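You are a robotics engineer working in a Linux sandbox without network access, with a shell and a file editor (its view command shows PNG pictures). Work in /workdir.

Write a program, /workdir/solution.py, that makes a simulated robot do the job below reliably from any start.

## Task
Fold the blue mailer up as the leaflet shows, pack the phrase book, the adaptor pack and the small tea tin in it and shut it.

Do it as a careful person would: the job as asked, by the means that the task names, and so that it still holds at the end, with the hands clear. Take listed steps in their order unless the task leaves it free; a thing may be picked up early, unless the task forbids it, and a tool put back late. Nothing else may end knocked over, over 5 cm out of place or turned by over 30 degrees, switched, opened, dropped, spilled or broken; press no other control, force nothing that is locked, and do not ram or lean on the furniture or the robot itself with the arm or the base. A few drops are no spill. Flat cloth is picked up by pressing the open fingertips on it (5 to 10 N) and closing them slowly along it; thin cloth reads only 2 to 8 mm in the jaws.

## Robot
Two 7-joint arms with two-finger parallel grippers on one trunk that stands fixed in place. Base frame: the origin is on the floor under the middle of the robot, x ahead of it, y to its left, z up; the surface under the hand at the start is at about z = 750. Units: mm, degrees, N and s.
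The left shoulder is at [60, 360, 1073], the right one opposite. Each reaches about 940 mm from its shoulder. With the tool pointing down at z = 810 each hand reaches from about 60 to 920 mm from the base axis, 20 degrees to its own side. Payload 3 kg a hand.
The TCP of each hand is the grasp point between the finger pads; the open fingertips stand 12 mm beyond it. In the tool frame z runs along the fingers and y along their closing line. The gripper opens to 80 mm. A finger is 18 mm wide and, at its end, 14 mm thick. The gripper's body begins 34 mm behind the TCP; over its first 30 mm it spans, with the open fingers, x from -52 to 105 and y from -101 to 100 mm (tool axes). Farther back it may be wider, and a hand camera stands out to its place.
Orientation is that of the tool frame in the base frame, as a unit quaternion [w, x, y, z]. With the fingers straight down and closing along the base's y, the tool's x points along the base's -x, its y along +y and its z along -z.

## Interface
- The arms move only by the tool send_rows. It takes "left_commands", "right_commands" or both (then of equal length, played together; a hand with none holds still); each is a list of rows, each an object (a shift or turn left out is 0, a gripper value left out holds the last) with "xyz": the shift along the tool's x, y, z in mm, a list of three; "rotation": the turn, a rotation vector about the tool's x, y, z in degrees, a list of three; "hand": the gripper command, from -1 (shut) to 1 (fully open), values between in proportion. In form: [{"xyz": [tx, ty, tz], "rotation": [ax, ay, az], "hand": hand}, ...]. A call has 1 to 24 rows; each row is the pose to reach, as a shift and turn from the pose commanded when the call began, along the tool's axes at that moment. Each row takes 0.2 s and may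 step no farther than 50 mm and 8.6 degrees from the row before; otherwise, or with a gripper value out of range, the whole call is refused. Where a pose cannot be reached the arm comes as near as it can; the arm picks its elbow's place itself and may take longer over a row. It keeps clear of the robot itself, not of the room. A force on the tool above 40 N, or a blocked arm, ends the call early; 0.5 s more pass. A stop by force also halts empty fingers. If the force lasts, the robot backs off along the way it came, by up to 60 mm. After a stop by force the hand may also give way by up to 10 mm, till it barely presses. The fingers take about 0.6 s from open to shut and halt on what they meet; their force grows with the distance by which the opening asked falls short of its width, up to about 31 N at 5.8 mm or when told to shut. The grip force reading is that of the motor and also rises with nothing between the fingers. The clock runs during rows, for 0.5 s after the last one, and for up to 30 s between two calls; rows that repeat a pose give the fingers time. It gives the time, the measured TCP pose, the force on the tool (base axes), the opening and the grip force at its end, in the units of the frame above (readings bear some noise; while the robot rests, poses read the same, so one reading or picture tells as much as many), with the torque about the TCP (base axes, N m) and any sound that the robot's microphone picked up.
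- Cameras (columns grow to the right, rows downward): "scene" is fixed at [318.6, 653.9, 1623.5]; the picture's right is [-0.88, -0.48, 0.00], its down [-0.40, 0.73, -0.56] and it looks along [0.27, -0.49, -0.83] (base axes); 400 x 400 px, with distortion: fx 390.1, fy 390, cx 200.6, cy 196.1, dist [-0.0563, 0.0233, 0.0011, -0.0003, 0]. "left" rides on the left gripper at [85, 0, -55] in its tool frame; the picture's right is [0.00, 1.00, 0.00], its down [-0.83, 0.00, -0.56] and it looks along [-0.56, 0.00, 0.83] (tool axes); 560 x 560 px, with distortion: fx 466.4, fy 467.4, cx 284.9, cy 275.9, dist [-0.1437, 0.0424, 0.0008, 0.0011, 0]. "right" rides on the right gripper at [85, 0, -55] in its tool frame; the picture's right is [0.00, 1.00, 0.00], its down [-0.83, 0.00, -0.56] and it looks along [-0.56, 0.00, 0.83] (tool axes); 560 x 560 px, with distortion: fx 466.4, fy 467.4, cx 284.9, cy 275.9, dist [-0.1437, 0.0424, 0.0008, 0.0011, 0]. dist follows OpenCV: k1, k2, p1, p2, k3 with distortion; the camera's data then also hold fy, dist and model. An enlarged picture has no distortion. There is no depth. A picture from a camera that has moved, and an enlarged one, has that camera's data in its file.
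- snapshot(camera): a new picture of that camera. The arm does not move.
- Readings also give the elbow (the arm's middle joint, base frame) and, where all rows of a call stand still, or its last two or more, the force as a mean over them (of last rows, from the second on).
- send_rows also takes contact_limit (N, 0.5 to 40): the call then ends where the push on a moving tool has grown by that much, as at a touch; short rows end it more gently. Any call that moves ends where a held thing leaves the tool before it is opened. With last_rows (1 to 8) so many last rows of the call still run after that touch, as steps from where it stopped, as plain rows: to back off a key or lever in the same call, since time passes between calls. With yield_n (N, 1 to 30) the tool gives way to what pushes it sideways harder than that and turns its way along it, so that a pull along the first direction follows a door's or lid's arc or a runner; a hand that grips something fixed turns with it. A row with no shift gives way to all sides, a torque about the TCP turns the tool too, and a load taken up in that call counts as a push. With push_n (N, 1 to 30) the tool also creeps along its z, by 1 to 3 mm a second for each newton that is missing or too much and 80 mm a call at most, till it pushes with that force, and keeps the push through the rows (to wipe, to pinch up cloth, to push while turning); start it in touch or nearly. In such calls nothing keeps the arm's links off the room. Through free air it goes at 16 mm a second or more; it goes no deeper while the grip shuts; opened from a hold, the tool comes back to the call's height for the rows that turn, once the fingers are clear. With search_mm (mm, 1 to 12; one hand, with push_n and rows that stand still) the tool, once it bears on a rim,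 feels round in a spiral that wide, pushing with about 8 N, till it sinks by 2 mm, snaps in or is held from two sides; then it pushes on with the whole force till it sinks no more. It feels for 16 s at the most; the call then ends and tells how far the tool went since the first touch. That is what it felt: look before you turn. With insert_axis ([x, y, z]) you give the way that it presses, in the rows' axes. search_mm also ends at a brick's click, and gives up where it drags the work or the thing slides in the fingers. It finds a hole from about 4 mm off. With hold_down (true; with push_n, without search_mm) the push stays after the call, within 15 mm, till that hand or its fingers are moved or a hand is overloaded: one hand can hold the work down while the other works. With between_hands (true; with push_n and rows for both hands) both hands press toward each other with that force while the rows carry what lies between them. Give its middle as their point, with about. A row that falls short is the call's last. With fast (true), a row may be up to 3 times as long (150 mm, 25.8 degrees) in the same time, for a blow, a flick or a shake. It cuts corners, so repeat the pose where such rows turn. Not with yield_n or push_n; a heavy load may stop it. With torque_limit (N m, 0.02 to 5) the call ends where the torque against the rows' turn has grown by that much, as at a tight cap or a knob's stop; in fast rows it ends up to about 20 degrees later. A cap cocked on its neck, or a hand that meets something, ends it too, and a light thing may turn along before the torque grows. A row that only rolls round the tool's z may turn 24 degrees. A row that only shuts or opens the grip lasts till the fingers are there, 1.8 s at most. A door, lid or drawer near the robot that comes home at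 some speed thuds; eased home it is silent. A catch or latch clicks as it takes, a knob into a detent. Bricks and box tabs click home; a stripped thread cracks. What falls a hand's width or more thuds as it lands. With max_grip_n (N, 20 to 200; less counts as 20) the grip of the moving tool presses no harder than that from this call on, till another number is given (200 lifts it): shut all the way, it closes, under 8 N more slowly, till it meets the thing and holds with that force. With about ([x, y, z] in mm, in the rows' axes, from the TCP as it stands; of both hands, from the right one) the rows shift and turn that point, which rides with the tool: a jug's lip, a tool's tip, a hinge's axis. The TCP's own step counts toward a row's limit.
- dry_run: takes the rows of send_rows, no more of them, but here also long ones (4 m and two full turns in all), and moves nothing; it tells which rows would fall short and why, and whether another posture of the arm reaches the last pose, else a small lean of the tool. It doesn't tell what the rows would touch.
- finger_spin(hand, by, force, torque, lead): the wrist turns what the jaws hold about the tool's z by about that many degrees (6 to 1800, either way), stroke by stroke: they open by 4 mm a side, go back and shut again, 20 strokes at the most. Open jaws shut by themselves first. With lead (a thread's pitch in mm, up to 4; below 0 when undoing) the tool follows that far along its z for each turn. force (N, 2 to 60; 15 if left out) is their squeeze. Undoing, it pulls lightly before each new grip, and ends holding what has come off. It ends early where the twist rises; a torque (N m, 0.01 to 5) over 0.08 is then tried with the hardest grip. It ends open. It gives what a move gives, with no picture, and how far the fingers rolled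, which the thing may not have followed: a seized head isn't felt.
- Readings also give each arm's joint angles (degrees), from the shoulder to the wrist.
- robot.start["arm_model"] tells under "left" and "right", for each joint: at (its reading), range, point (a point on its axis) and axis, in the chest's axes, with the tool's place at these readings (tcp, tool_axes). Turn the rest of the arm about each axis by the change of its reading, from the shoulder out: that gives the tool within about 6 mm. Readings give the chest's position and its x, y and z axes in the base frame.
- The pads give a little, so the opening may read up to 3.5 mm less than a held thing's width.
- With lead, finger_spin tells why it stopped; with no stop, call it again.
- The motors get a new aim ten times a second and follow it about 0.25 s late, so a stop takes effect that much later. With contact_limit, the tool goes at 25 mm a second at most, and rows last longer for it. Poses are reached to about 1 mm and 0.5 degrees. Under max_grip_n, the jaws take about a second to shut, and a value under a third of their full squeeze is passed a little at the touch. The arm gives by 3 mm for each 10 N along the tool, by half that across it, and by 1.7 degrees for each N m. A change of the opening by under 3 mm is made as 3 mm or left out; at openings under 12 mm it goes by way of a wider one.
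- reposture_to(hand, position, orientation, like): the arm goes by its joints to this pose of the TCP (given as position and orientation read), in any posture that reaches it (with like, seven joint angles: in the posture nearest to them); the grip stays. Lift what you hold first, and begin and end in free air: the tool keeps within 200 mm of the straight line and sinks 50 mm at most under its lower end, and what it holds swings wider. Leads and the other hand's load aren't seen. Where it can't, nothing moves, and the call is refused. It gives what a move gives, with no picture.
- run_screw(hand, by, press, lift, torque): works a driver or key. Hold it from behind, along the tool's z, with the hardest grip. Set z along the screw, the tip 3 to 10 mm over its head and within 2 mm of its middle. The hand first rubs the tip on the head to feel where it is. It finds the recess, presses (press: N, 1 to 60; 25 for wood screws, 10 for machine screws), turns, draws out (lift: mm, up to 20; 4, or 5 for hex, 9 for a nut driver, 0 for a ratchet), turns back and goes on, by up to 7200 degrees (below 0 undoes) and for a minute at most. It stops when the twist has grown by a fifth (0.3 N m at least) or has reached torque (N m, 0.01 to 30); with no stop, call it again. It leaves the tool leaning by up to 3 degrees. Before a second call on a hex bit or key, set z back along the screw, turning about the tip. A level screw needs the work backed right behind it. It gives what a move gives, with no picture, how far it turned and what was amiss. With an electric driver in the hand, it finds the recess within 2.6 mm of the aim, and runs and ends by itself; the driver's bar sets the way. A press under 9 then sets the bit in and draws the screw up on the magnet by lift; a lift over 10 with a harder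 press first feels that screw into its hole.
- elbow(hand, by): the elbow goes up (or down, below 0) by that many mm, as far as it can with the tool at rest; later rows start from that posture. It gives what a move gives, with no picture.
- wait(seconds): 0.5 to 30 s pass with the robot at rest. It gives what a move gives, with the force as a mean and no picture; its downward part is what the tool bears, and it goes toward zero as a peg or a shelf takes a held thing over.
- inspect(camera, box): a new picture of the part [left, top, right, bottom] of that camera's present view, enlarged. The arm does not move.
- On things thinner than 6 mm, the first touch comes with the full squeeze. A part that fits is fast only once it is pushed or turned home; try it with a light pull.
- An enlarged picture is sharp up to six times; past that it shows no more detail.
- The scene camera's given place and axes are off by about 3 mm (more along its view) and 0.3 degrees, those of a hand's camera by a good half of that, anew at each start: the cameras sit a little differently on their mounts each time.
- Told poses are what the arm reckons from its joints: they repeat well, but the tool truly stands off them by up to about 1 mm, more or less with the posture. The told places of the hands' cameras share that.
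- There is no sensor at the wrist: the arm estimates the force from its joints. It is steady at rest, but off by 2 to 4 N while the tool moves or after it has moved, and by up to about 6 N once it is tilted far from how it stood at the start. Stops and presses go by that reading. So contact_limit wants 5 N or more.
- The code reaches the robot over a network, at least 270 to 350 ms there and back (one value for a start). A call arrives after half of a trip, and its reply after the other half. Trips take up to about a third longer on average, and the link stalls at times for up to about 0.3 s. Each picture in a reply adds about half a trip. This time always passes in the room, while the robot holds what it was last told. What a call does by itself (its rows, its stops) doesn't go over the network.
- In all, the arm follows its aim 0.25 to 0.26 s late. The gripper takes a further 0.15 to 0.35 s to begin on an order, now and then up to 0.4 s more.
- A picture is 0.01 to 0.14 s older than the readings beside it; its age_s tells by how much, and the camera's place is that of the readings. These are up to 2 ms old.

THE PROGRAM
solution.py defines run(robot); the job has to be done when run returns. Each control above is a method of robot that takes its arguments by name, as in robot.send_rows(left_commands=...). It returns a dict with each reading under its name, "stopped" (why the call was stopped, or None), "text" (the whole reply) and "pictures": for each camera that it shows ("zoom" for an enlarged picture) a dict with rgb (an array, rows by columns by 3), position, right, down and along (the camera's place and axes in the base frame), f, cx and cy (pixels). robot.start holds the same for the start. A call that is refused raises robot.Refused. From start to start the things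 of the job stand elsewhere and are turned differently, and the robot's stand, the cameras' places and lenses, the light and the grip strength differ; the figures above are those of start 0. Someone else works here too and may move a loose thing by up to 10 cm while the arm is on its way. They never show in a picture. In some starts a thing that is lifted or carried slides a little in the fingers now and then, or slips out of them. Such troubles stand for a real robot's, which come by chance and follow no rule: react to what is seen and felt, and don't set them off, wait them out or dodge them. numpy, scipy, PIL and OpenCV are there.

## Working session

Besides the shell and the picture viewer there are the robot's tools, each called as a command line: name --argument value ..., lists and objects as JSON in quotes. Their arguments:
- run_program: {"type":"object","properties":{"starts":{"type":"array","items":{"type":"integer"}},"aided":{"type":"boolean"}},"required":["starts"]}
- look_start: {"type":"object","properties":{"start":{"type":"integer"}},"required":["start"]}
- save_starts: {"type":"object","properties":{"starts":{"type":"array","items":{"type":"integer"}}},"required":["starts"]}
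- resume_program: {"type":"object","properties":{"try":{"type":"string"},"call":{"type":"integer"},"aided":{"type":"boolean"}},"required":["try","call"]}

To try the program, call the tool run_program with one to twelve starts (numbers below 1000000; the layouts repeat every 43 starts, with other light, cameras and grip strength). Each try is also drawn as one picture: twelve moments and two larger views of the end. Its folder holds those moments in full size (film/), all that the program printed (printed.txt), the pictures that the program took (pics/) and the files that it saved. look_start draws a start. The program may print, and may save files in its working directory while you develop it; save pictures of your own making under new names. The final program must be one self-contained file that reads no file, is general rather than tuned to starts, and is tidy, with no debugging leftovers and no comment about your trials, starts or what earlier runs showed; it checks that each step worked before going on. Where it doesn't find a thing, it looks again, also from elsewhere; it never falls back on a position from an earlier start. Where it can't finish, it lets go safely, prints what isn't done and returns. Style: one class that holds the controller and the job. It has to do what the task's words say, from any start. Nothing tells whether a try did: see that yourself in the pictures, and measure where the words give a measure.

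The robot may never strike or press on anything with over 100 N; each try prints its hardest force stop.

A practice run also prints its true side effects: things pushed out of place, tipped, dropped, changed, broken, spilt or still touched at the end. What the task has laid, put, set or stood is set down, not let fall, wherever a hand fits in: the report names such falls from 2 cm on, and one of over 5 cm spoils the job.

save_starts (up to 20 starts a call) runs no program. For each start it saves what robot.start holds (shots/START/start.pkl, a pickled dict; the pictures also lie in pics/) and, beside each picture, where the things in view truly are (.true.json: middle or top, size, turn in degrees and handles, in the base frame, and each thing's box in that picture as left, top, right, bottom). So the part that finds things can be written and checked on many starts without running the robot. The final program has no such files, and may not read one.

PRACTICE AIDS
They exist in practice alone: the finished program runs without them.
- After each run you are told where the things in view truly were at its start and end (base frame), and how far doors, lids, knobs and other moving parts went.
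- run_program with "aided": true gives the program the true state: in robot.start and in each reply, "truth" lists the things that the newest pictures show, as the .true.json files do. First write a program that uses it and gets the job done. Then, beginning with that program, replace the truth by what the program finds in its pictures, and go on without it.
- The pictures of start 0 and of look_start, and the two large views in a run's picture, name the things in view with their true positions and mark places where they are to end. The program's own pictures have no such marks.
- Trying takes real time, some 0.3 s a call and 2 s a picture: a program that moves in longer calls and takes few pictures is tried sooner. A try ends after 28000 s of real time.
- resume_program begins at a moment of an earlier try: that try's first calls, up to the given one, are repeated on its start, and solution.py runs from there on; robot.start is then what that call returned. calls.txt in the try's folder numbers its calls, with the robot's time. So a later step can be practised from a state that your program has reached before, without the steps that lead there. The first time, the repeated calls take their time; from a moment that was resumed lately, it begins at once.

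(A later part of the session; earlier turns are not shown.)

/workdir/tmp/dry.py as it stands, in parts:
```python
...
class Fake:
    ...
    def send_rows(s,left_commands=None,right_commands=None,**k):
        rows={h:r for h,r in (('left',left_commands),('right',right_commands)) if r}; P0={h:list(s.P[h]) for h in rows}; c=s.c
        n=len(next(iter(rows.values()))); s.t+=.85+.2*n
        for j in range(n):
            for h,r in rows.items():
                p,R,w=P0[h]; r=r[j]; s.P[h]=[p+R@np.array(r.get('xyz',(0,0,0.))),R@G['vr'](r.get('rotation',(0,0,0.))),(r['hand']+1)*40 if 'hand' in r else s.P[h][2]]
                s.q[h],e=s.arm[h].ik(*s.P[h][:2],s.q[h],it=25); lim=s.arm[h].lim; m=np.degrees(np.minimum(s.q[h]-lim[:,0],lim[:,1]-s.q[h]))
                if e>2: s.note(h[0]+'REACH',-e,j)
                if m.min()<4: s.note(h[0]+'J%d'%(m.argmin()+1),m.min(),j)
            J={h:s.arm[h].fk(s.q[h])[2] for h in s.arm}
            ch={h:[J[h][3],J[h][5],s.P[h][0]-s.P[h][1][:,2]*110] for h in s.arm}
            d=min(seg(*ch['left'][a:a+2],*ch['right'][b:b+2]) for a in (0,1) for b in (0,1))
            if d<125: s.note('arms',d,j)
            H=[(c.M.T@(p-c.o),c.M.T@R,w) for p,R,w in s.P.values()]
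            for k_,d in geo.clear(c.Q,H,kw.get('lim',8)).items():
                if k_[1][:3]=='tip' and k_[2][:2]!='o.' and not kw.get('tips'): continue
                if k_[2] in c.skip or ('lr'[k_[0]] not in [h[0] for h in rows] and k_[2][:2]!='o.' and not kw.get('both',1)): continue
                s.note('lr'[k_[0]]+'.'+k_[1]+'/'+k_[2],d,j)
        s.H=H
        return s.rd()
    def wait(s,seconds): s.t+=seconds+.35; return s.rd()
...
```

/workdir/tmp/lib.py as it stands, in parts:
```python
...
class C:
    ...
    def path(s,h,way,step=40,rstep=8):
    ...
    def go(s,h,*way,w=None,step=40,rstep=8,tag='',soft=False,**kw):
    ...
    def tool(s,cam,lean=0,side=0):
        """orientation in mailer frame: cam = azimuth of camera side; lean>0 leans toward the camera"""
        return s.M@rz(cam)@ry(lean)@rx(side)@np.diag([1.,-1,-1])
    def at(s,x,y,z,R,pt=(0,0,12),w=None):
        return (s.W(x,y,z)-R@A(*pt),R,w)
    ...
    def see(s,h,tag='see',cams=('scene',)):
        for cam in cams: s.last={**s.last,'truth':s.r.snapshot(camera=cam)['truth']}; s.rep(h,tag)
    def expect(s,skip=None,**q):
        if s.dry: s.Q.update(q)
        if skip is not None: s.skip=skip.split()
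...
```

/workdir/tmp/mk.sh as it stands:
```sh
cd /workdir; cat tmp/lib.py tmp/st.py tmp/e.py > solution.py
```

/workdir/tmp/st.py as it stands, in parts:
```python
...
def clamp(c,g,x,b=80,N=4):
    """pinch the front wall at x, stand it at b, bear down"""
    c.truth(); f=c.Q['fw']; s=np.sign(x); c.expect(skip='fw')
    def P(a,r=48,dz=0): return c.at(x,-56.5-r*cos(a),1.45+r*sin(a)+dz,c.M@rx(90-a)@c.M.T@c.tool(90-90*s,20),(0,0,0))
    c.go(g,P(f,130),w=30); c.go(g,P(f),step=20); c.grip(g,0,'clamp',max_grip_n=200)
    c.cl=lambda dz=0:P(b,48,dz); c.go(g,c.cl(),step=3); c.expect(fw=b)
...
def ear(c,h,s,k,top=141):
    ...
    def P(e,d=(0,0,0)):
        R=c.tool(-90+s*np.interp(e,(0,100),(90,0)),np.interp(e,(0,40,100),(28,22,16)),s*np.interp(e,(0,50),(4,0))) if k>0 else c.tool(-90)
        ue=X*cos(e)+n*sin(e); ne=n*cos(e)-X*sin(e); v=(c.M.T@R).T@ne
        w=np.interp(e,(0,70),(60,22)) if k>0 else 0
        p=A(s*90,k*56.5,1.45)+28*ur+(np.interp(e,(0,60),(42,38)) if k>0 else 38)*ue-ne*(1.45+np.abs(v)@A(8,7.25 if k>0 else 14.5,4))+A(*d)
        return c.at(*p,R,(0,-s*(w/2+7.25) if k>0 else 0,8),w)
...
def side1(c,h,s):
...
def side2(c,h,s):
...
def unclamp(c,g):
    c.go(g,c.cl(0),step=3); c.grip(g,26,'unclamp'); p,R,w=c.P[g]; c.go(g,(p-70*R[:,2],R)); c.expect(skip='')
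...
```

```bash
cd /workdir; tail -16 runs/057_start18/calls.txt | tr '\n' ';'; python3 - <<'E'
import pickle,numpy as np
st=pickle.load(open('shots/18/start.pkl','rb'))
m=st['arm_model']['left']; print(np.round(m['range'],0)); print(np.round(m['point'],0)); print(np.round(m['axis'],2)); print(m['at'],m['tcp'])
E
cat > tmp/e.py <<'E'
def run(robot):
    c=C(robot)
    def pr():
        L=c.last; print([(L[h+'_joint angles'],L[h+'_elbow']) for h in ('left','right')])
    pr()
    c.last=robot.elbow(hand='left',by=200); pr(); print(c.last['text'][-200:])
    c.last=robot.elbow(hand='left',by=200); pr()
    c.last=robot.elbow(hand='right',by=100); pr()
E
sh tmp/mk.sh
```

```text
133 300.2 s snapshot;134 301.4 s send_rows;135 303.2 s send_rows;136 305.1 s send_rows;137 306.3 s send_rows;138 306.7 s snapshot;139 310.1 s send_rows;140 312.0 s send_rows;141 313.4 s send_rows;142 314.4 s send_rows;143 315.7 s send_rows;144 316.8 s elbow;145 317.1 s snapshot;146 319.0 s send_rows;147 320.4 s send_rows;148 325.6 s send_rows;[[-164.  164.]
 [ -99.   99.]
 [-164.  164.]
 [   6.  174.]
 [-164.  164.]
 [ -33.  179.]
 [-209.  119.]]
[[ 60. 360.   0.]
 [ 60. 360.   0.]
 [ 39. 367. 315.]
 [115. 335. 321.]
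 [461. 190. 204.]
 [461. 190. 204.]
 [542. 156.  97.]]
[[ 0.    0.   -1.  ]
 [ 0.31  0.95  0.  ]
 [ 0.07 -0.02 -1.  ]
 [ 0.39  0.92  0.01]
 [-0.8   0.33  0.49]
 [ 0.38  0.92  0.  ]
 [-0.   -0.    1.  ]]
[18.16, -3.95, 4.66, 123.44, 0.36, 60.48, 22.62] [542.2, 156.3, -3.3]
```

resume_program --try "057_start18" --call 148 --aided true

```text
start 18: the program ran to its end; ended at 330 s after 3 calls; force stops 0; side effects: gift box front is still touched; gift box right back ear is still touched; picture: runs/058_start18/film.png
truly, at the start (base frame, mm): blue mailer middle [481.0, 73.0, 751.0], turned 8.0 degrees; phrase book middle [441.0, -316.0, 762.0], turned 159.0 degrees; blue mailer inside top [480.0, 77.0, 753.0], turned 8.0 degrees; adaptor pack middle [480.0, -229.0, 763.0], turned 152.0 degrees; small tea tin middle [514.0, -154.0, 762.0], turned 156.0 degrees; gift tray middle [473.0, -245.0, 754.0], turned 156.0 degrees; blue mailer right back ear middle [583.0, 173.0, 751.0], turned to 0.0 degrees (shut 90.0, open 0.0); blue mailer back wall middle [469.0, 158.0, 751.0], turned to -0.0 degrees (shut 90.0, open 0.0); blue mailer right outer wall middle [602.0, 90.0, 751.0], turned to -0.0 degrees (shut 90.0, open 0.0); blue mailer right lid wing middle [559.0, 256.0, 751.0], turned to 0.0 degrees (shut 90.0, open 0.0); blue mailer right wall top middle [634.0, 95.0, 751.0], turned to 0.0 degrees (shut 90.0, open 0.0); blue mailer lid middle [457.0, 241.0, 751.0], turned to -0.0 degrees (shut 90.0, open 0.0); blue mailer right inner wall middle [666.0, 100.0, 751.0], turned to 0.0 degrees (shut 90.0, open 0.0); blue mailer right front ear middle [607.0, 6.0, 751.0], turned to -0.0 degrees (shut 90.0, open 0.0); blue mailer front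 wall middle [493.0, -12.0, 751.0], turned to 0.0 degrees (shut 90.0, open 0.0); leaflet middle [818.0, 230.0, 883.0], turned -90.0 degrees
truly, at the end (base frame, mm): blue mailer middle [474.0, 190.0, 752.0], turned -87.0 degrees; blue mailer inside top [478.0, 190.0, 754.0], turned -87.0 degrees; blue mailer left front ear middle [437.0, 278.0, 780.0], turned to 89.5 degrees (shut 90.0, open 0.0); blue mailer right outer wall middle [481.0, 68.0, 752.0], turned to 0.5 degrees (shut 90.0, open 0.0); blue mailer left wall top middle [468.0, 280.0, 810.0], turned to 86.3 degrees (shut 90.0, open 0.0); blue mailer left inner wall middle [469.0, 276.0, 782.0], turned to 93.0 degrees (shut 90.0, open 0.0); blue mailer front wall middle [417.0, 187.0, 780.0], turned to 88.8 degrees (shut 90.0, open 0.0); blue mailer left outer wall middle [468.0, 284.0, 781.0], turned to 89.5 degrees (shut 90.0, open 0.0); blue mailer right front ear middle [422.0, 72.0, 779.0], turned to -0.8 degrees (shut 90.0, open 0.0); blue mailer back wall middle [530.0, 193.0, 782.0], turned to 89.8 degrees (shut 90.0, open 0.0); blue mailer right lid wing middle [551.0, 91.0, 864.0], turned to -1.2 degrees (shut 90.0, open 0.0); blue mailer lid middle [545.0, 194.0, 864.0], turned to -16.2 degrees (shut 90.0, open 0.0); blue mailer left lid wing middle [539.0, 297.0, 864.0], turned to 0.0 degrees (shut 90.0, open 0.0); blue mailer tuck flap middle [572.0, 196.0, 938.0], turned to -14.4 degrees (shut 90.0, open 0.0); leaflet middle [818.0, 230.0, 883.0], turned -90.0 degrees
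truly, parts that move: blue mailer right back ear turns from 90 (shut) to 0 (open) degrees: 0 at the start, -1.9 to 99.3 on the way, 98.9 at the end; blue mailer back wall turns from 90 (shut) to 0 (open) degrees: -0 at the start, -0 to 89.8 on the way, 89.8 at the end; blue mailer right outer wall turns from 90 (shut) to 0 (open) degrees: -0 at the start, -0 to 1 on the way, 0.5 at the end; blue mailer right lid wing turns from 90 (shut) to 0 (open) degrees: 0 at the start, -1.2 to 0 on the way, -1.2 at the end; blue mailer right wall top turns from 90 (shut) to 0 (open) degrees: 0 at the start, 0 to 0 on the way, -0 at the end; blue mailer lid turns from 90 (shut) to 0 (open) degrees: -0 at the start, -22.1 to -0 on the way, -16.2 at the end; blue mailer right inner wall turns from 90 (shut) to 0 (open) degrees: 0 at the start, 0 to 0 on the way, -0 at the end; blue mailer right front ear turns from 90 (shut) to 0 (open) degrees: -0 at the start, -0.8 to -0 on the way, -0.8 at the end
[([35.4, 11.0, -14.9, 155.4, 80.0, 20.5, -143.7], [184.9, 297.0, 1368.1]), ([82.6, 45.9, -32.1, 111.8, 26.6, 20.1, 32.0], [139.0, -92.0, 1242.9])]
[([35.4, 11.0, -14.9, 155.4, 79.9, 20.5, -143.7], [184.9, 297.0, 1368.1]), ([82.6, 45.9, -32.0, 111.9, 26.6, 20.0, 31.9], [139.0, -92.0, 1242.9])]
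les: [82.6, 45.9, -32.0, 111.9, 26.6, 20.0, 31.9]
right_elbow: [139.0, -92.0, 1242.9]
chest position: [-0.1, -0.0, 1072.9]
chest axes: [[1.0, 0.0, 0.0002], [0.0, 1.0, 0.0001], [-0.0002, -0.0001, 1.0]]
[([35.4, 11.0, -14.9, 155.4, 79.9, 20.5, -143.7], [184.9, 297.0, 1368.1]), ([82.6, 45.9, -32.0, 111.9, 26.6, 20.0, 31.9], [139.0, -92.0, 1242.9])]
[([35.3, 11.0, -14.9, 155.4, 80.0, 20.5, -143.8], [184.9, 297.0, 1368.1]), ([71.7, 41.8, -22.2, 113.0, 5.7, 17.7, 46.4], [174.1, -115.8, 1258.1])]
```

```bash
cd /workdir; cat > tmp/q.py <<'E'
import sys,pickle; sys.path.insert(0,'tmp')
import numpy as np, kin
np.set_printoptions(precision=0,suppress=True)
st=pickle.load(open('shots/18/start.pkl','rb'))
def seg(a,b,c,d):
    t=np.linspace(0,1,30)[:,None]; return np.linalg.norm((a+(b-a)*t)[:,None]-(c+(d-c)*t)[None],axis=2).min()
Q=dict(left=[35.4, 11.0, -14.9, 155.4, 80.0, 20.5, -143.7],right=[82.6, 45.9, -32.1, 111.8, 26.6, 20.1, 32.0])
C={}
for h in Q:
    a=kin.Arm(st,h); p,R,P,Z=a.fk(np.radians(Q[h])); print(h,p,P[3],P[5],P[6],Z[4]*100,Z[5]*100)
    top=P[5]+ (p-P[5])-R[:,2]*((p-P[5])@R[:,2])
    C[h]=[P[3],P[5],top,p-R[:,2]*110,p]
print(np.array([[seg(*C['left'][i:i+2],*C['right'][j:j+2]) for j in range(4)] for i in range(4)]))
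print(st['left_joint angles'],st['arm_model']['left']['at'],st['left_position'])
E
python3 tmp/q.py
```

```text
left [413. 251. 799.] [ 185.  297. 1368.] [ 353.  252. 1016.] [408. 285. 893.] [-24.   4.  97.] [-83.  51. -23.]
right [492. 115. 783.] [ 139.  -92. 1243.] [366.  60. 961.] [464. 114. 879.] [ 53.  21. -82.] [-57.  81. -15.]
[[199. 165. 165. 217.]
 [199. 165. 165. 217.]
 [239. 195. 182. 184.]
 [238. 195. 168. 154.]]
[18.2, -3.9, 4.7, 123.4, 0.4, 60.5, 22.6] [18.16, -3.95, 4.66, 123.44, 0.36, 60.48, 22.62] [542.2, 155.9, 1069.8]
```

```bash
cd /workdir
python3 - <<'E'
s=open('tmp/st.py').read()
s=s.replace("s*np.interp(e,(0,50),(4,0))) if k>0 else c.tool(-90)","s*np.interp(e,(0,40,90),(4,0,-13))) if k>0 else c.tool(-90,0,-s*13)").replace("(28,22,16))","(28,22,12))")
s=s.replace("c.tool(90-90*s,20),(0,0,0))","c.tool(90-90*s,20 if s>0 else 14),(0,0,0))")
open('tmp/st.py','w').write(s)
E
sed -i "s/if k_\[1\]\[:3\]=='tip' and/if k_[2][:2]!='o.' and d>kw.get('lim',6): continue\n                if k_[1][:3]=='tip' and/; s/geo.clear(c.Q,H,kw.get('lim',8))/geo.clear(c.Q,H,16)/" tmp/dry.py
cat > tmp/e.py <<'E'
def run(robot):
    c=C(robot); c.expect(fw=88,bw=90,l=-16,tf=-14,lfe=90,lbe=90,low=90,lwt=90,liw=90); c.only='fw bw l rfe rbe row rwt riw rlw'.split()
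    if c.dry: c.go('right',c.at(218,0,130,c.tool(0,25)),tag='x'); c.go('left',c.at(-60,-30,150,c.tool(-90)),tag='x')
    c.see('left',cams=('left',))
    clamp(c,'left',-66,88); c.go('left',c.cl(-4),step=2,tag='bear'); c.see('right',cams=('right',))
    ear(c,'right',1,1); ear(c,'right',1,-1); side1(c,'right',1); side2(c,'right',1); unclamp(c,'left'); c.wait('left',3)
E
sh tmp/mk.sh; python3 tmp/dry.py "at=(471,193,-88)"| grep -v '^x'
```

```text
time 95bear: l.up+/liw:5@1 l.up+/lwt:5@1
near: l.up+/liw:5@0 l.up+/lwt:5@0
by: l.up+/liw:5@0 l.up+/lwt:5@0
rbe: l.up+/liw:5@0 l.up+/lwt:5@0 r.block/l:1@0 r.block/rlw:2@0 r.body/rfe:2@6
rel: l.up+/liw:5@0 l.up+/lwt:5@0 r.block/l:6@0 r.block/rlw:5@0
by: l.up+/liw:5@0 l.up+/lwt:5@0
rfe: l.block/o.body:11@15 l.up+/liw:5@0 l.up+/lwt:5@0
rel: l.up+/liw:5@0 l.up+/lwt:5@0
push: l.up+/liw:5@0 l.up+/lwt:5@0
p30: l.up+/liw:5@0 l.up+/lwt:5@0
p70: l.up+/liw:5@0 l.up+/lwt:5@0
off: l.up+/liw:5@0 l.up+/lwt:5@0
under: l.up+/liw:5@0 l.up+/lwt:5@0
o50: l.up+/liw:5@0 l.up+/lwt:5@0
o90: l.up+/liw:5@0 l.up+/lwt:5@0
p85: l.up+/liw:5@0 l.up+/lwt:5@0
over: l.up+/liw:5@0 l.up+/lwt:5@0
down: l.up+/liw:5@0 l.up+/lwt:5@0 r.mid-/rbe:1@5 r.mid-/rfe:1@5 r.up-/rbe:4@5 r.up-/rfe:3@5
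close: l.up+/liw:5@0 l.up+/lwt:5@0 r.mid-/rbe:-0@1 r.mid-/rfe:-0@1 r.up-/rbe:2@1 r.up-/rfe:0@1
click: l.up+/liw:5@0 l.up+/lwt:5@0 r.mid+/rbe:3@0 r.mid+/rfe:2@0 r.mid-/rbe:-1@0 r.mid-/rfe:-5@0 r.up+/rbe:4@0 r.up+/rfe:2@0 r.up-/rbe:2@0 r.up-/rfe:-2@0
open: l.up+/liw:5@0 l.up+/lwt:5@0
up: l.up+/liw:5@0 l.up+/lwt:5@0
seat: l.up+/liw:5@0 l.up+/lwt:5@0
done: l.up+/liw:5@0 l.up+/lwt:5@0
unclamp: l.up+/liw:6@0 l.up+/lwt:6@0
```

resume_program --try "057_start18" --call 137 --aided true

```text
start 18: the program ran to its end; ended at 338 s after 14 calls; force stops 0; side effects: gift box front is still touched; picture: runs/059_start18/film.png
truly, at the start (base frame, mm): blue mailer middle [481.0, 73.0, 751.0], turned 8.0 degrees; phrase book middle [441.0, -316.0, 762.0], turned 159.0 degrees; blue mailer inside top [480.0, 77.0, 753.0], turned 8.0 degrees; adaptor pack middle [480.0, -229.0, 763.0], turned 152.0 degrees; small tea tin middle [514.0, -154.0, 762.0], turned 156.0 degrees; gift tray middle [473.0, -245.0, 754.0], turned 156.0 degrees; blue mailer right back ear middle [583.0, 173.0, 751.0], turned to 0.0 degrees (shut 90.0, open 0.0); blue mailer back wall middle [469.0, 158.0, 751.0], turned to -0.0 degrees (shut 90.0, open 0.0); blue mailer right outer wall middle [602.0, 90.0, 751.0], turned to -0.0 degrees (shut 90.0, open 0.0); blue mailer right lid wing middle [559.0, 256.0, 751.0], turned to 0.0 degrees (shut 90.0, open 0.0); blue mailer right wall top middle [634.0, 95.0, 751.0], turned to 0.0 degrees (shut 90.0, open 0.0); blue mailer lid middle [457.0, 241.0, 751.0], turned to -0.0 degrees (shut 90.0, open 0.0); blue mailer right inner wall middle [666.0, 100.0, 751.0], turned to 0.0 degrees (shut 90.0, open 0.0); blue mailer right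 front ear middle [607.0, 6.0, 751.0], turned to -0.0 degrees (shut 90.0, open 0.0); blue mailer front wall middle [493.0, -12.0, 751.0], turned to 0.0 degrees (shut 90.0, open 0.0); leaflet middle [818.0, 230.0, 883.0], turned -90.0 degrees
truly, at the end (base frame, mm): blue mailer middle [472.0, 189.0, 752.0], turned -87.0 degrees; blue mailer inside top [476.0, 190.0, 753.0], turned -87.0 degrees; blue mailer left front ear middle [436.0, 278.0, 780.0], turned to 89.5 degrees (shut 90.0, open 0.0); blue mailer left wall top middle [467.0, 280.0, 810.0], turned to 86.3 degrees (shut 90.0, open 0.0); blue mailer left inner wall middle [468.0, 276.0, 782.0], turned to 93.0 degrees (shut 90.0, open 0.0); blue mailer left outer wall middle [467.0, 283.0, 781.0], turned to 89.5 degrees (shut 90.0, open 0.0); blue mailer front wall middle [415.0, 187.0, 780.0], turned to 88.9 degrees (shut 90.0, open 0.0); blue mailer left back ear middle [499.0, 281.0, 780.0], turned to 89.5 degrees (shut 90.0, open 0.0); blue mailer right front ear middle [421.0, 72.0, 779.0], turned to -0.7 degrees (shut 90.0, open 0.0); blue mailer right lid wing middle [550.0, 90.0, 864.0], turned to -1.2 degrees (shut 90.0, open 0.0); blue mailer right back ear middle [509.0, 98.0, 780.0], turned to 82.0 degrees (shut 90.0, open 0.0); blue mailer right outer wall middle [478.0, 67.0, 752.0], turned to 0.5 degrees (shut 90.0, open 0.0); blue mailer back wall middle [529.0, 192.0, 781.0], turned to 89.8 degrees (shut 90.0, open 0.0); blue mailer right wall top middle [480.0, 35.0, 752.0], turned to -0.0 degrees (shut 90.0, open 0.0); blue mailer right inner wall middle [482.0, 3.0, 753.0], turned to -0.0 degrees (shut 90.0, open 0.0); blue mailer left lid wing middle [539.0, 296.0, 864.0], turned to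 0.0 degrees (shut 90.0, open 0.0)
truly, parts that move: blue mailer right back ear turns from 90 (shut) to 0 (open) degrees: 0 at the start, -1.9 to 139.4 on the way, 82 at the end; blue mailer back wall turns from 90 (shut) to 0 (open) degrees: -0 at the start, -0 to 89.8 on the way, 89.8 at the end; blue mailer right outer wall turns from 90 (shut) to 0 (open) degrees: -0 at the start, -0 to 1 on the way, 0.5 at the end; blue mailer right lid wing turns from 90 (shut) to 0 (open) degrees: 0 at the start, -1.2 to 0 on the way, -1.2 at the end; blue mailer right wall top turns from 90 (shut) to 0 (open) degrees: 0 at the start, 0 to 0 on the way, -0 at the end; blue mailer lid turns from 90 (shut) to 0 (open) degrees: -0 at the start, -22.1 to -0 on the way, -16.3 at the end; blue mailer right inner wall turns from 90 (shut) to 0 (open) degrees: 0 at the start, 0 to 0 on the way, -0 at the end; blue mailer right front ear turns from 90 (shut) to 0 (open) degrees: -0 at the start, -0.7 to -0 on the way, -0.7 at the end
see l e 0,0,0 r 0,0,0 F 2,1,3 w0.0 g24 | 0,0,1 -87 0 fw=88 l=-16
clamp l e -0,-1,0 r -0,0,-0 F 1,1,1 w2.9 g32 | 1,-1,2 -87 0 bw=90 fw=88 l=-16
bear l e -0,-0,4 r -0,0,-0 F 0,-2,15 w2.9 g32 | 1,-1,2 -87 0 bw=90 fw=89 l=-16
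see r e 0,-0,0 r 0,0,0 F 1,2,0 w29.8 g0 oF 0,-2,15 | 1,-1,2 -87 0 bw=90 fw=89 l=-16
near r e 0,-1,0 r -0,0,0 F 2,2,-1 w59.8 g0 oF 1,-2,16 | 0,0,2 -87 0 bw=90 fw=89
by r e 0,-1,0 r -0,0,0 F 2,2,0 w59.8 g0 oF 2,-1,15 | 0,0,2 -87 0 bw=90 fw=89
rbe r e 0,-1,1 r 0,0,0 F 1,1,-1 w21.8 g1 oF 1,-2,15 | -1,0,2 -87 0 bw=90 fw=89 l=-16 rbe=139
 r e 0,-1,1 r 0,0,0 F 1,1,-1 w21.8 g0 oF 1,-1,14 | -1,1,2 -87 0 bw=90 fw=89 l=-16 rbe=139
rel r e 0,-1,-0 r -0,0,-0 F -0,2,-1 w21.8 g0 oF 0,-1,12 | -1,0,2 -87 0 bw=90 fw=89 l=-16 rbe=82
SHORT r e 0,0,0 r 0,0,0 F 0,1,-0 w10.7 g0 oF 0,-1,13 right hand out of reach, approached as far as the arm can: row 2 (row 2: the arm would meet the other arm; short by 12.0 mm and 5.0 degrees) | 1,-0,2 -87 0 bw=90 fw=89 rbe=82
```

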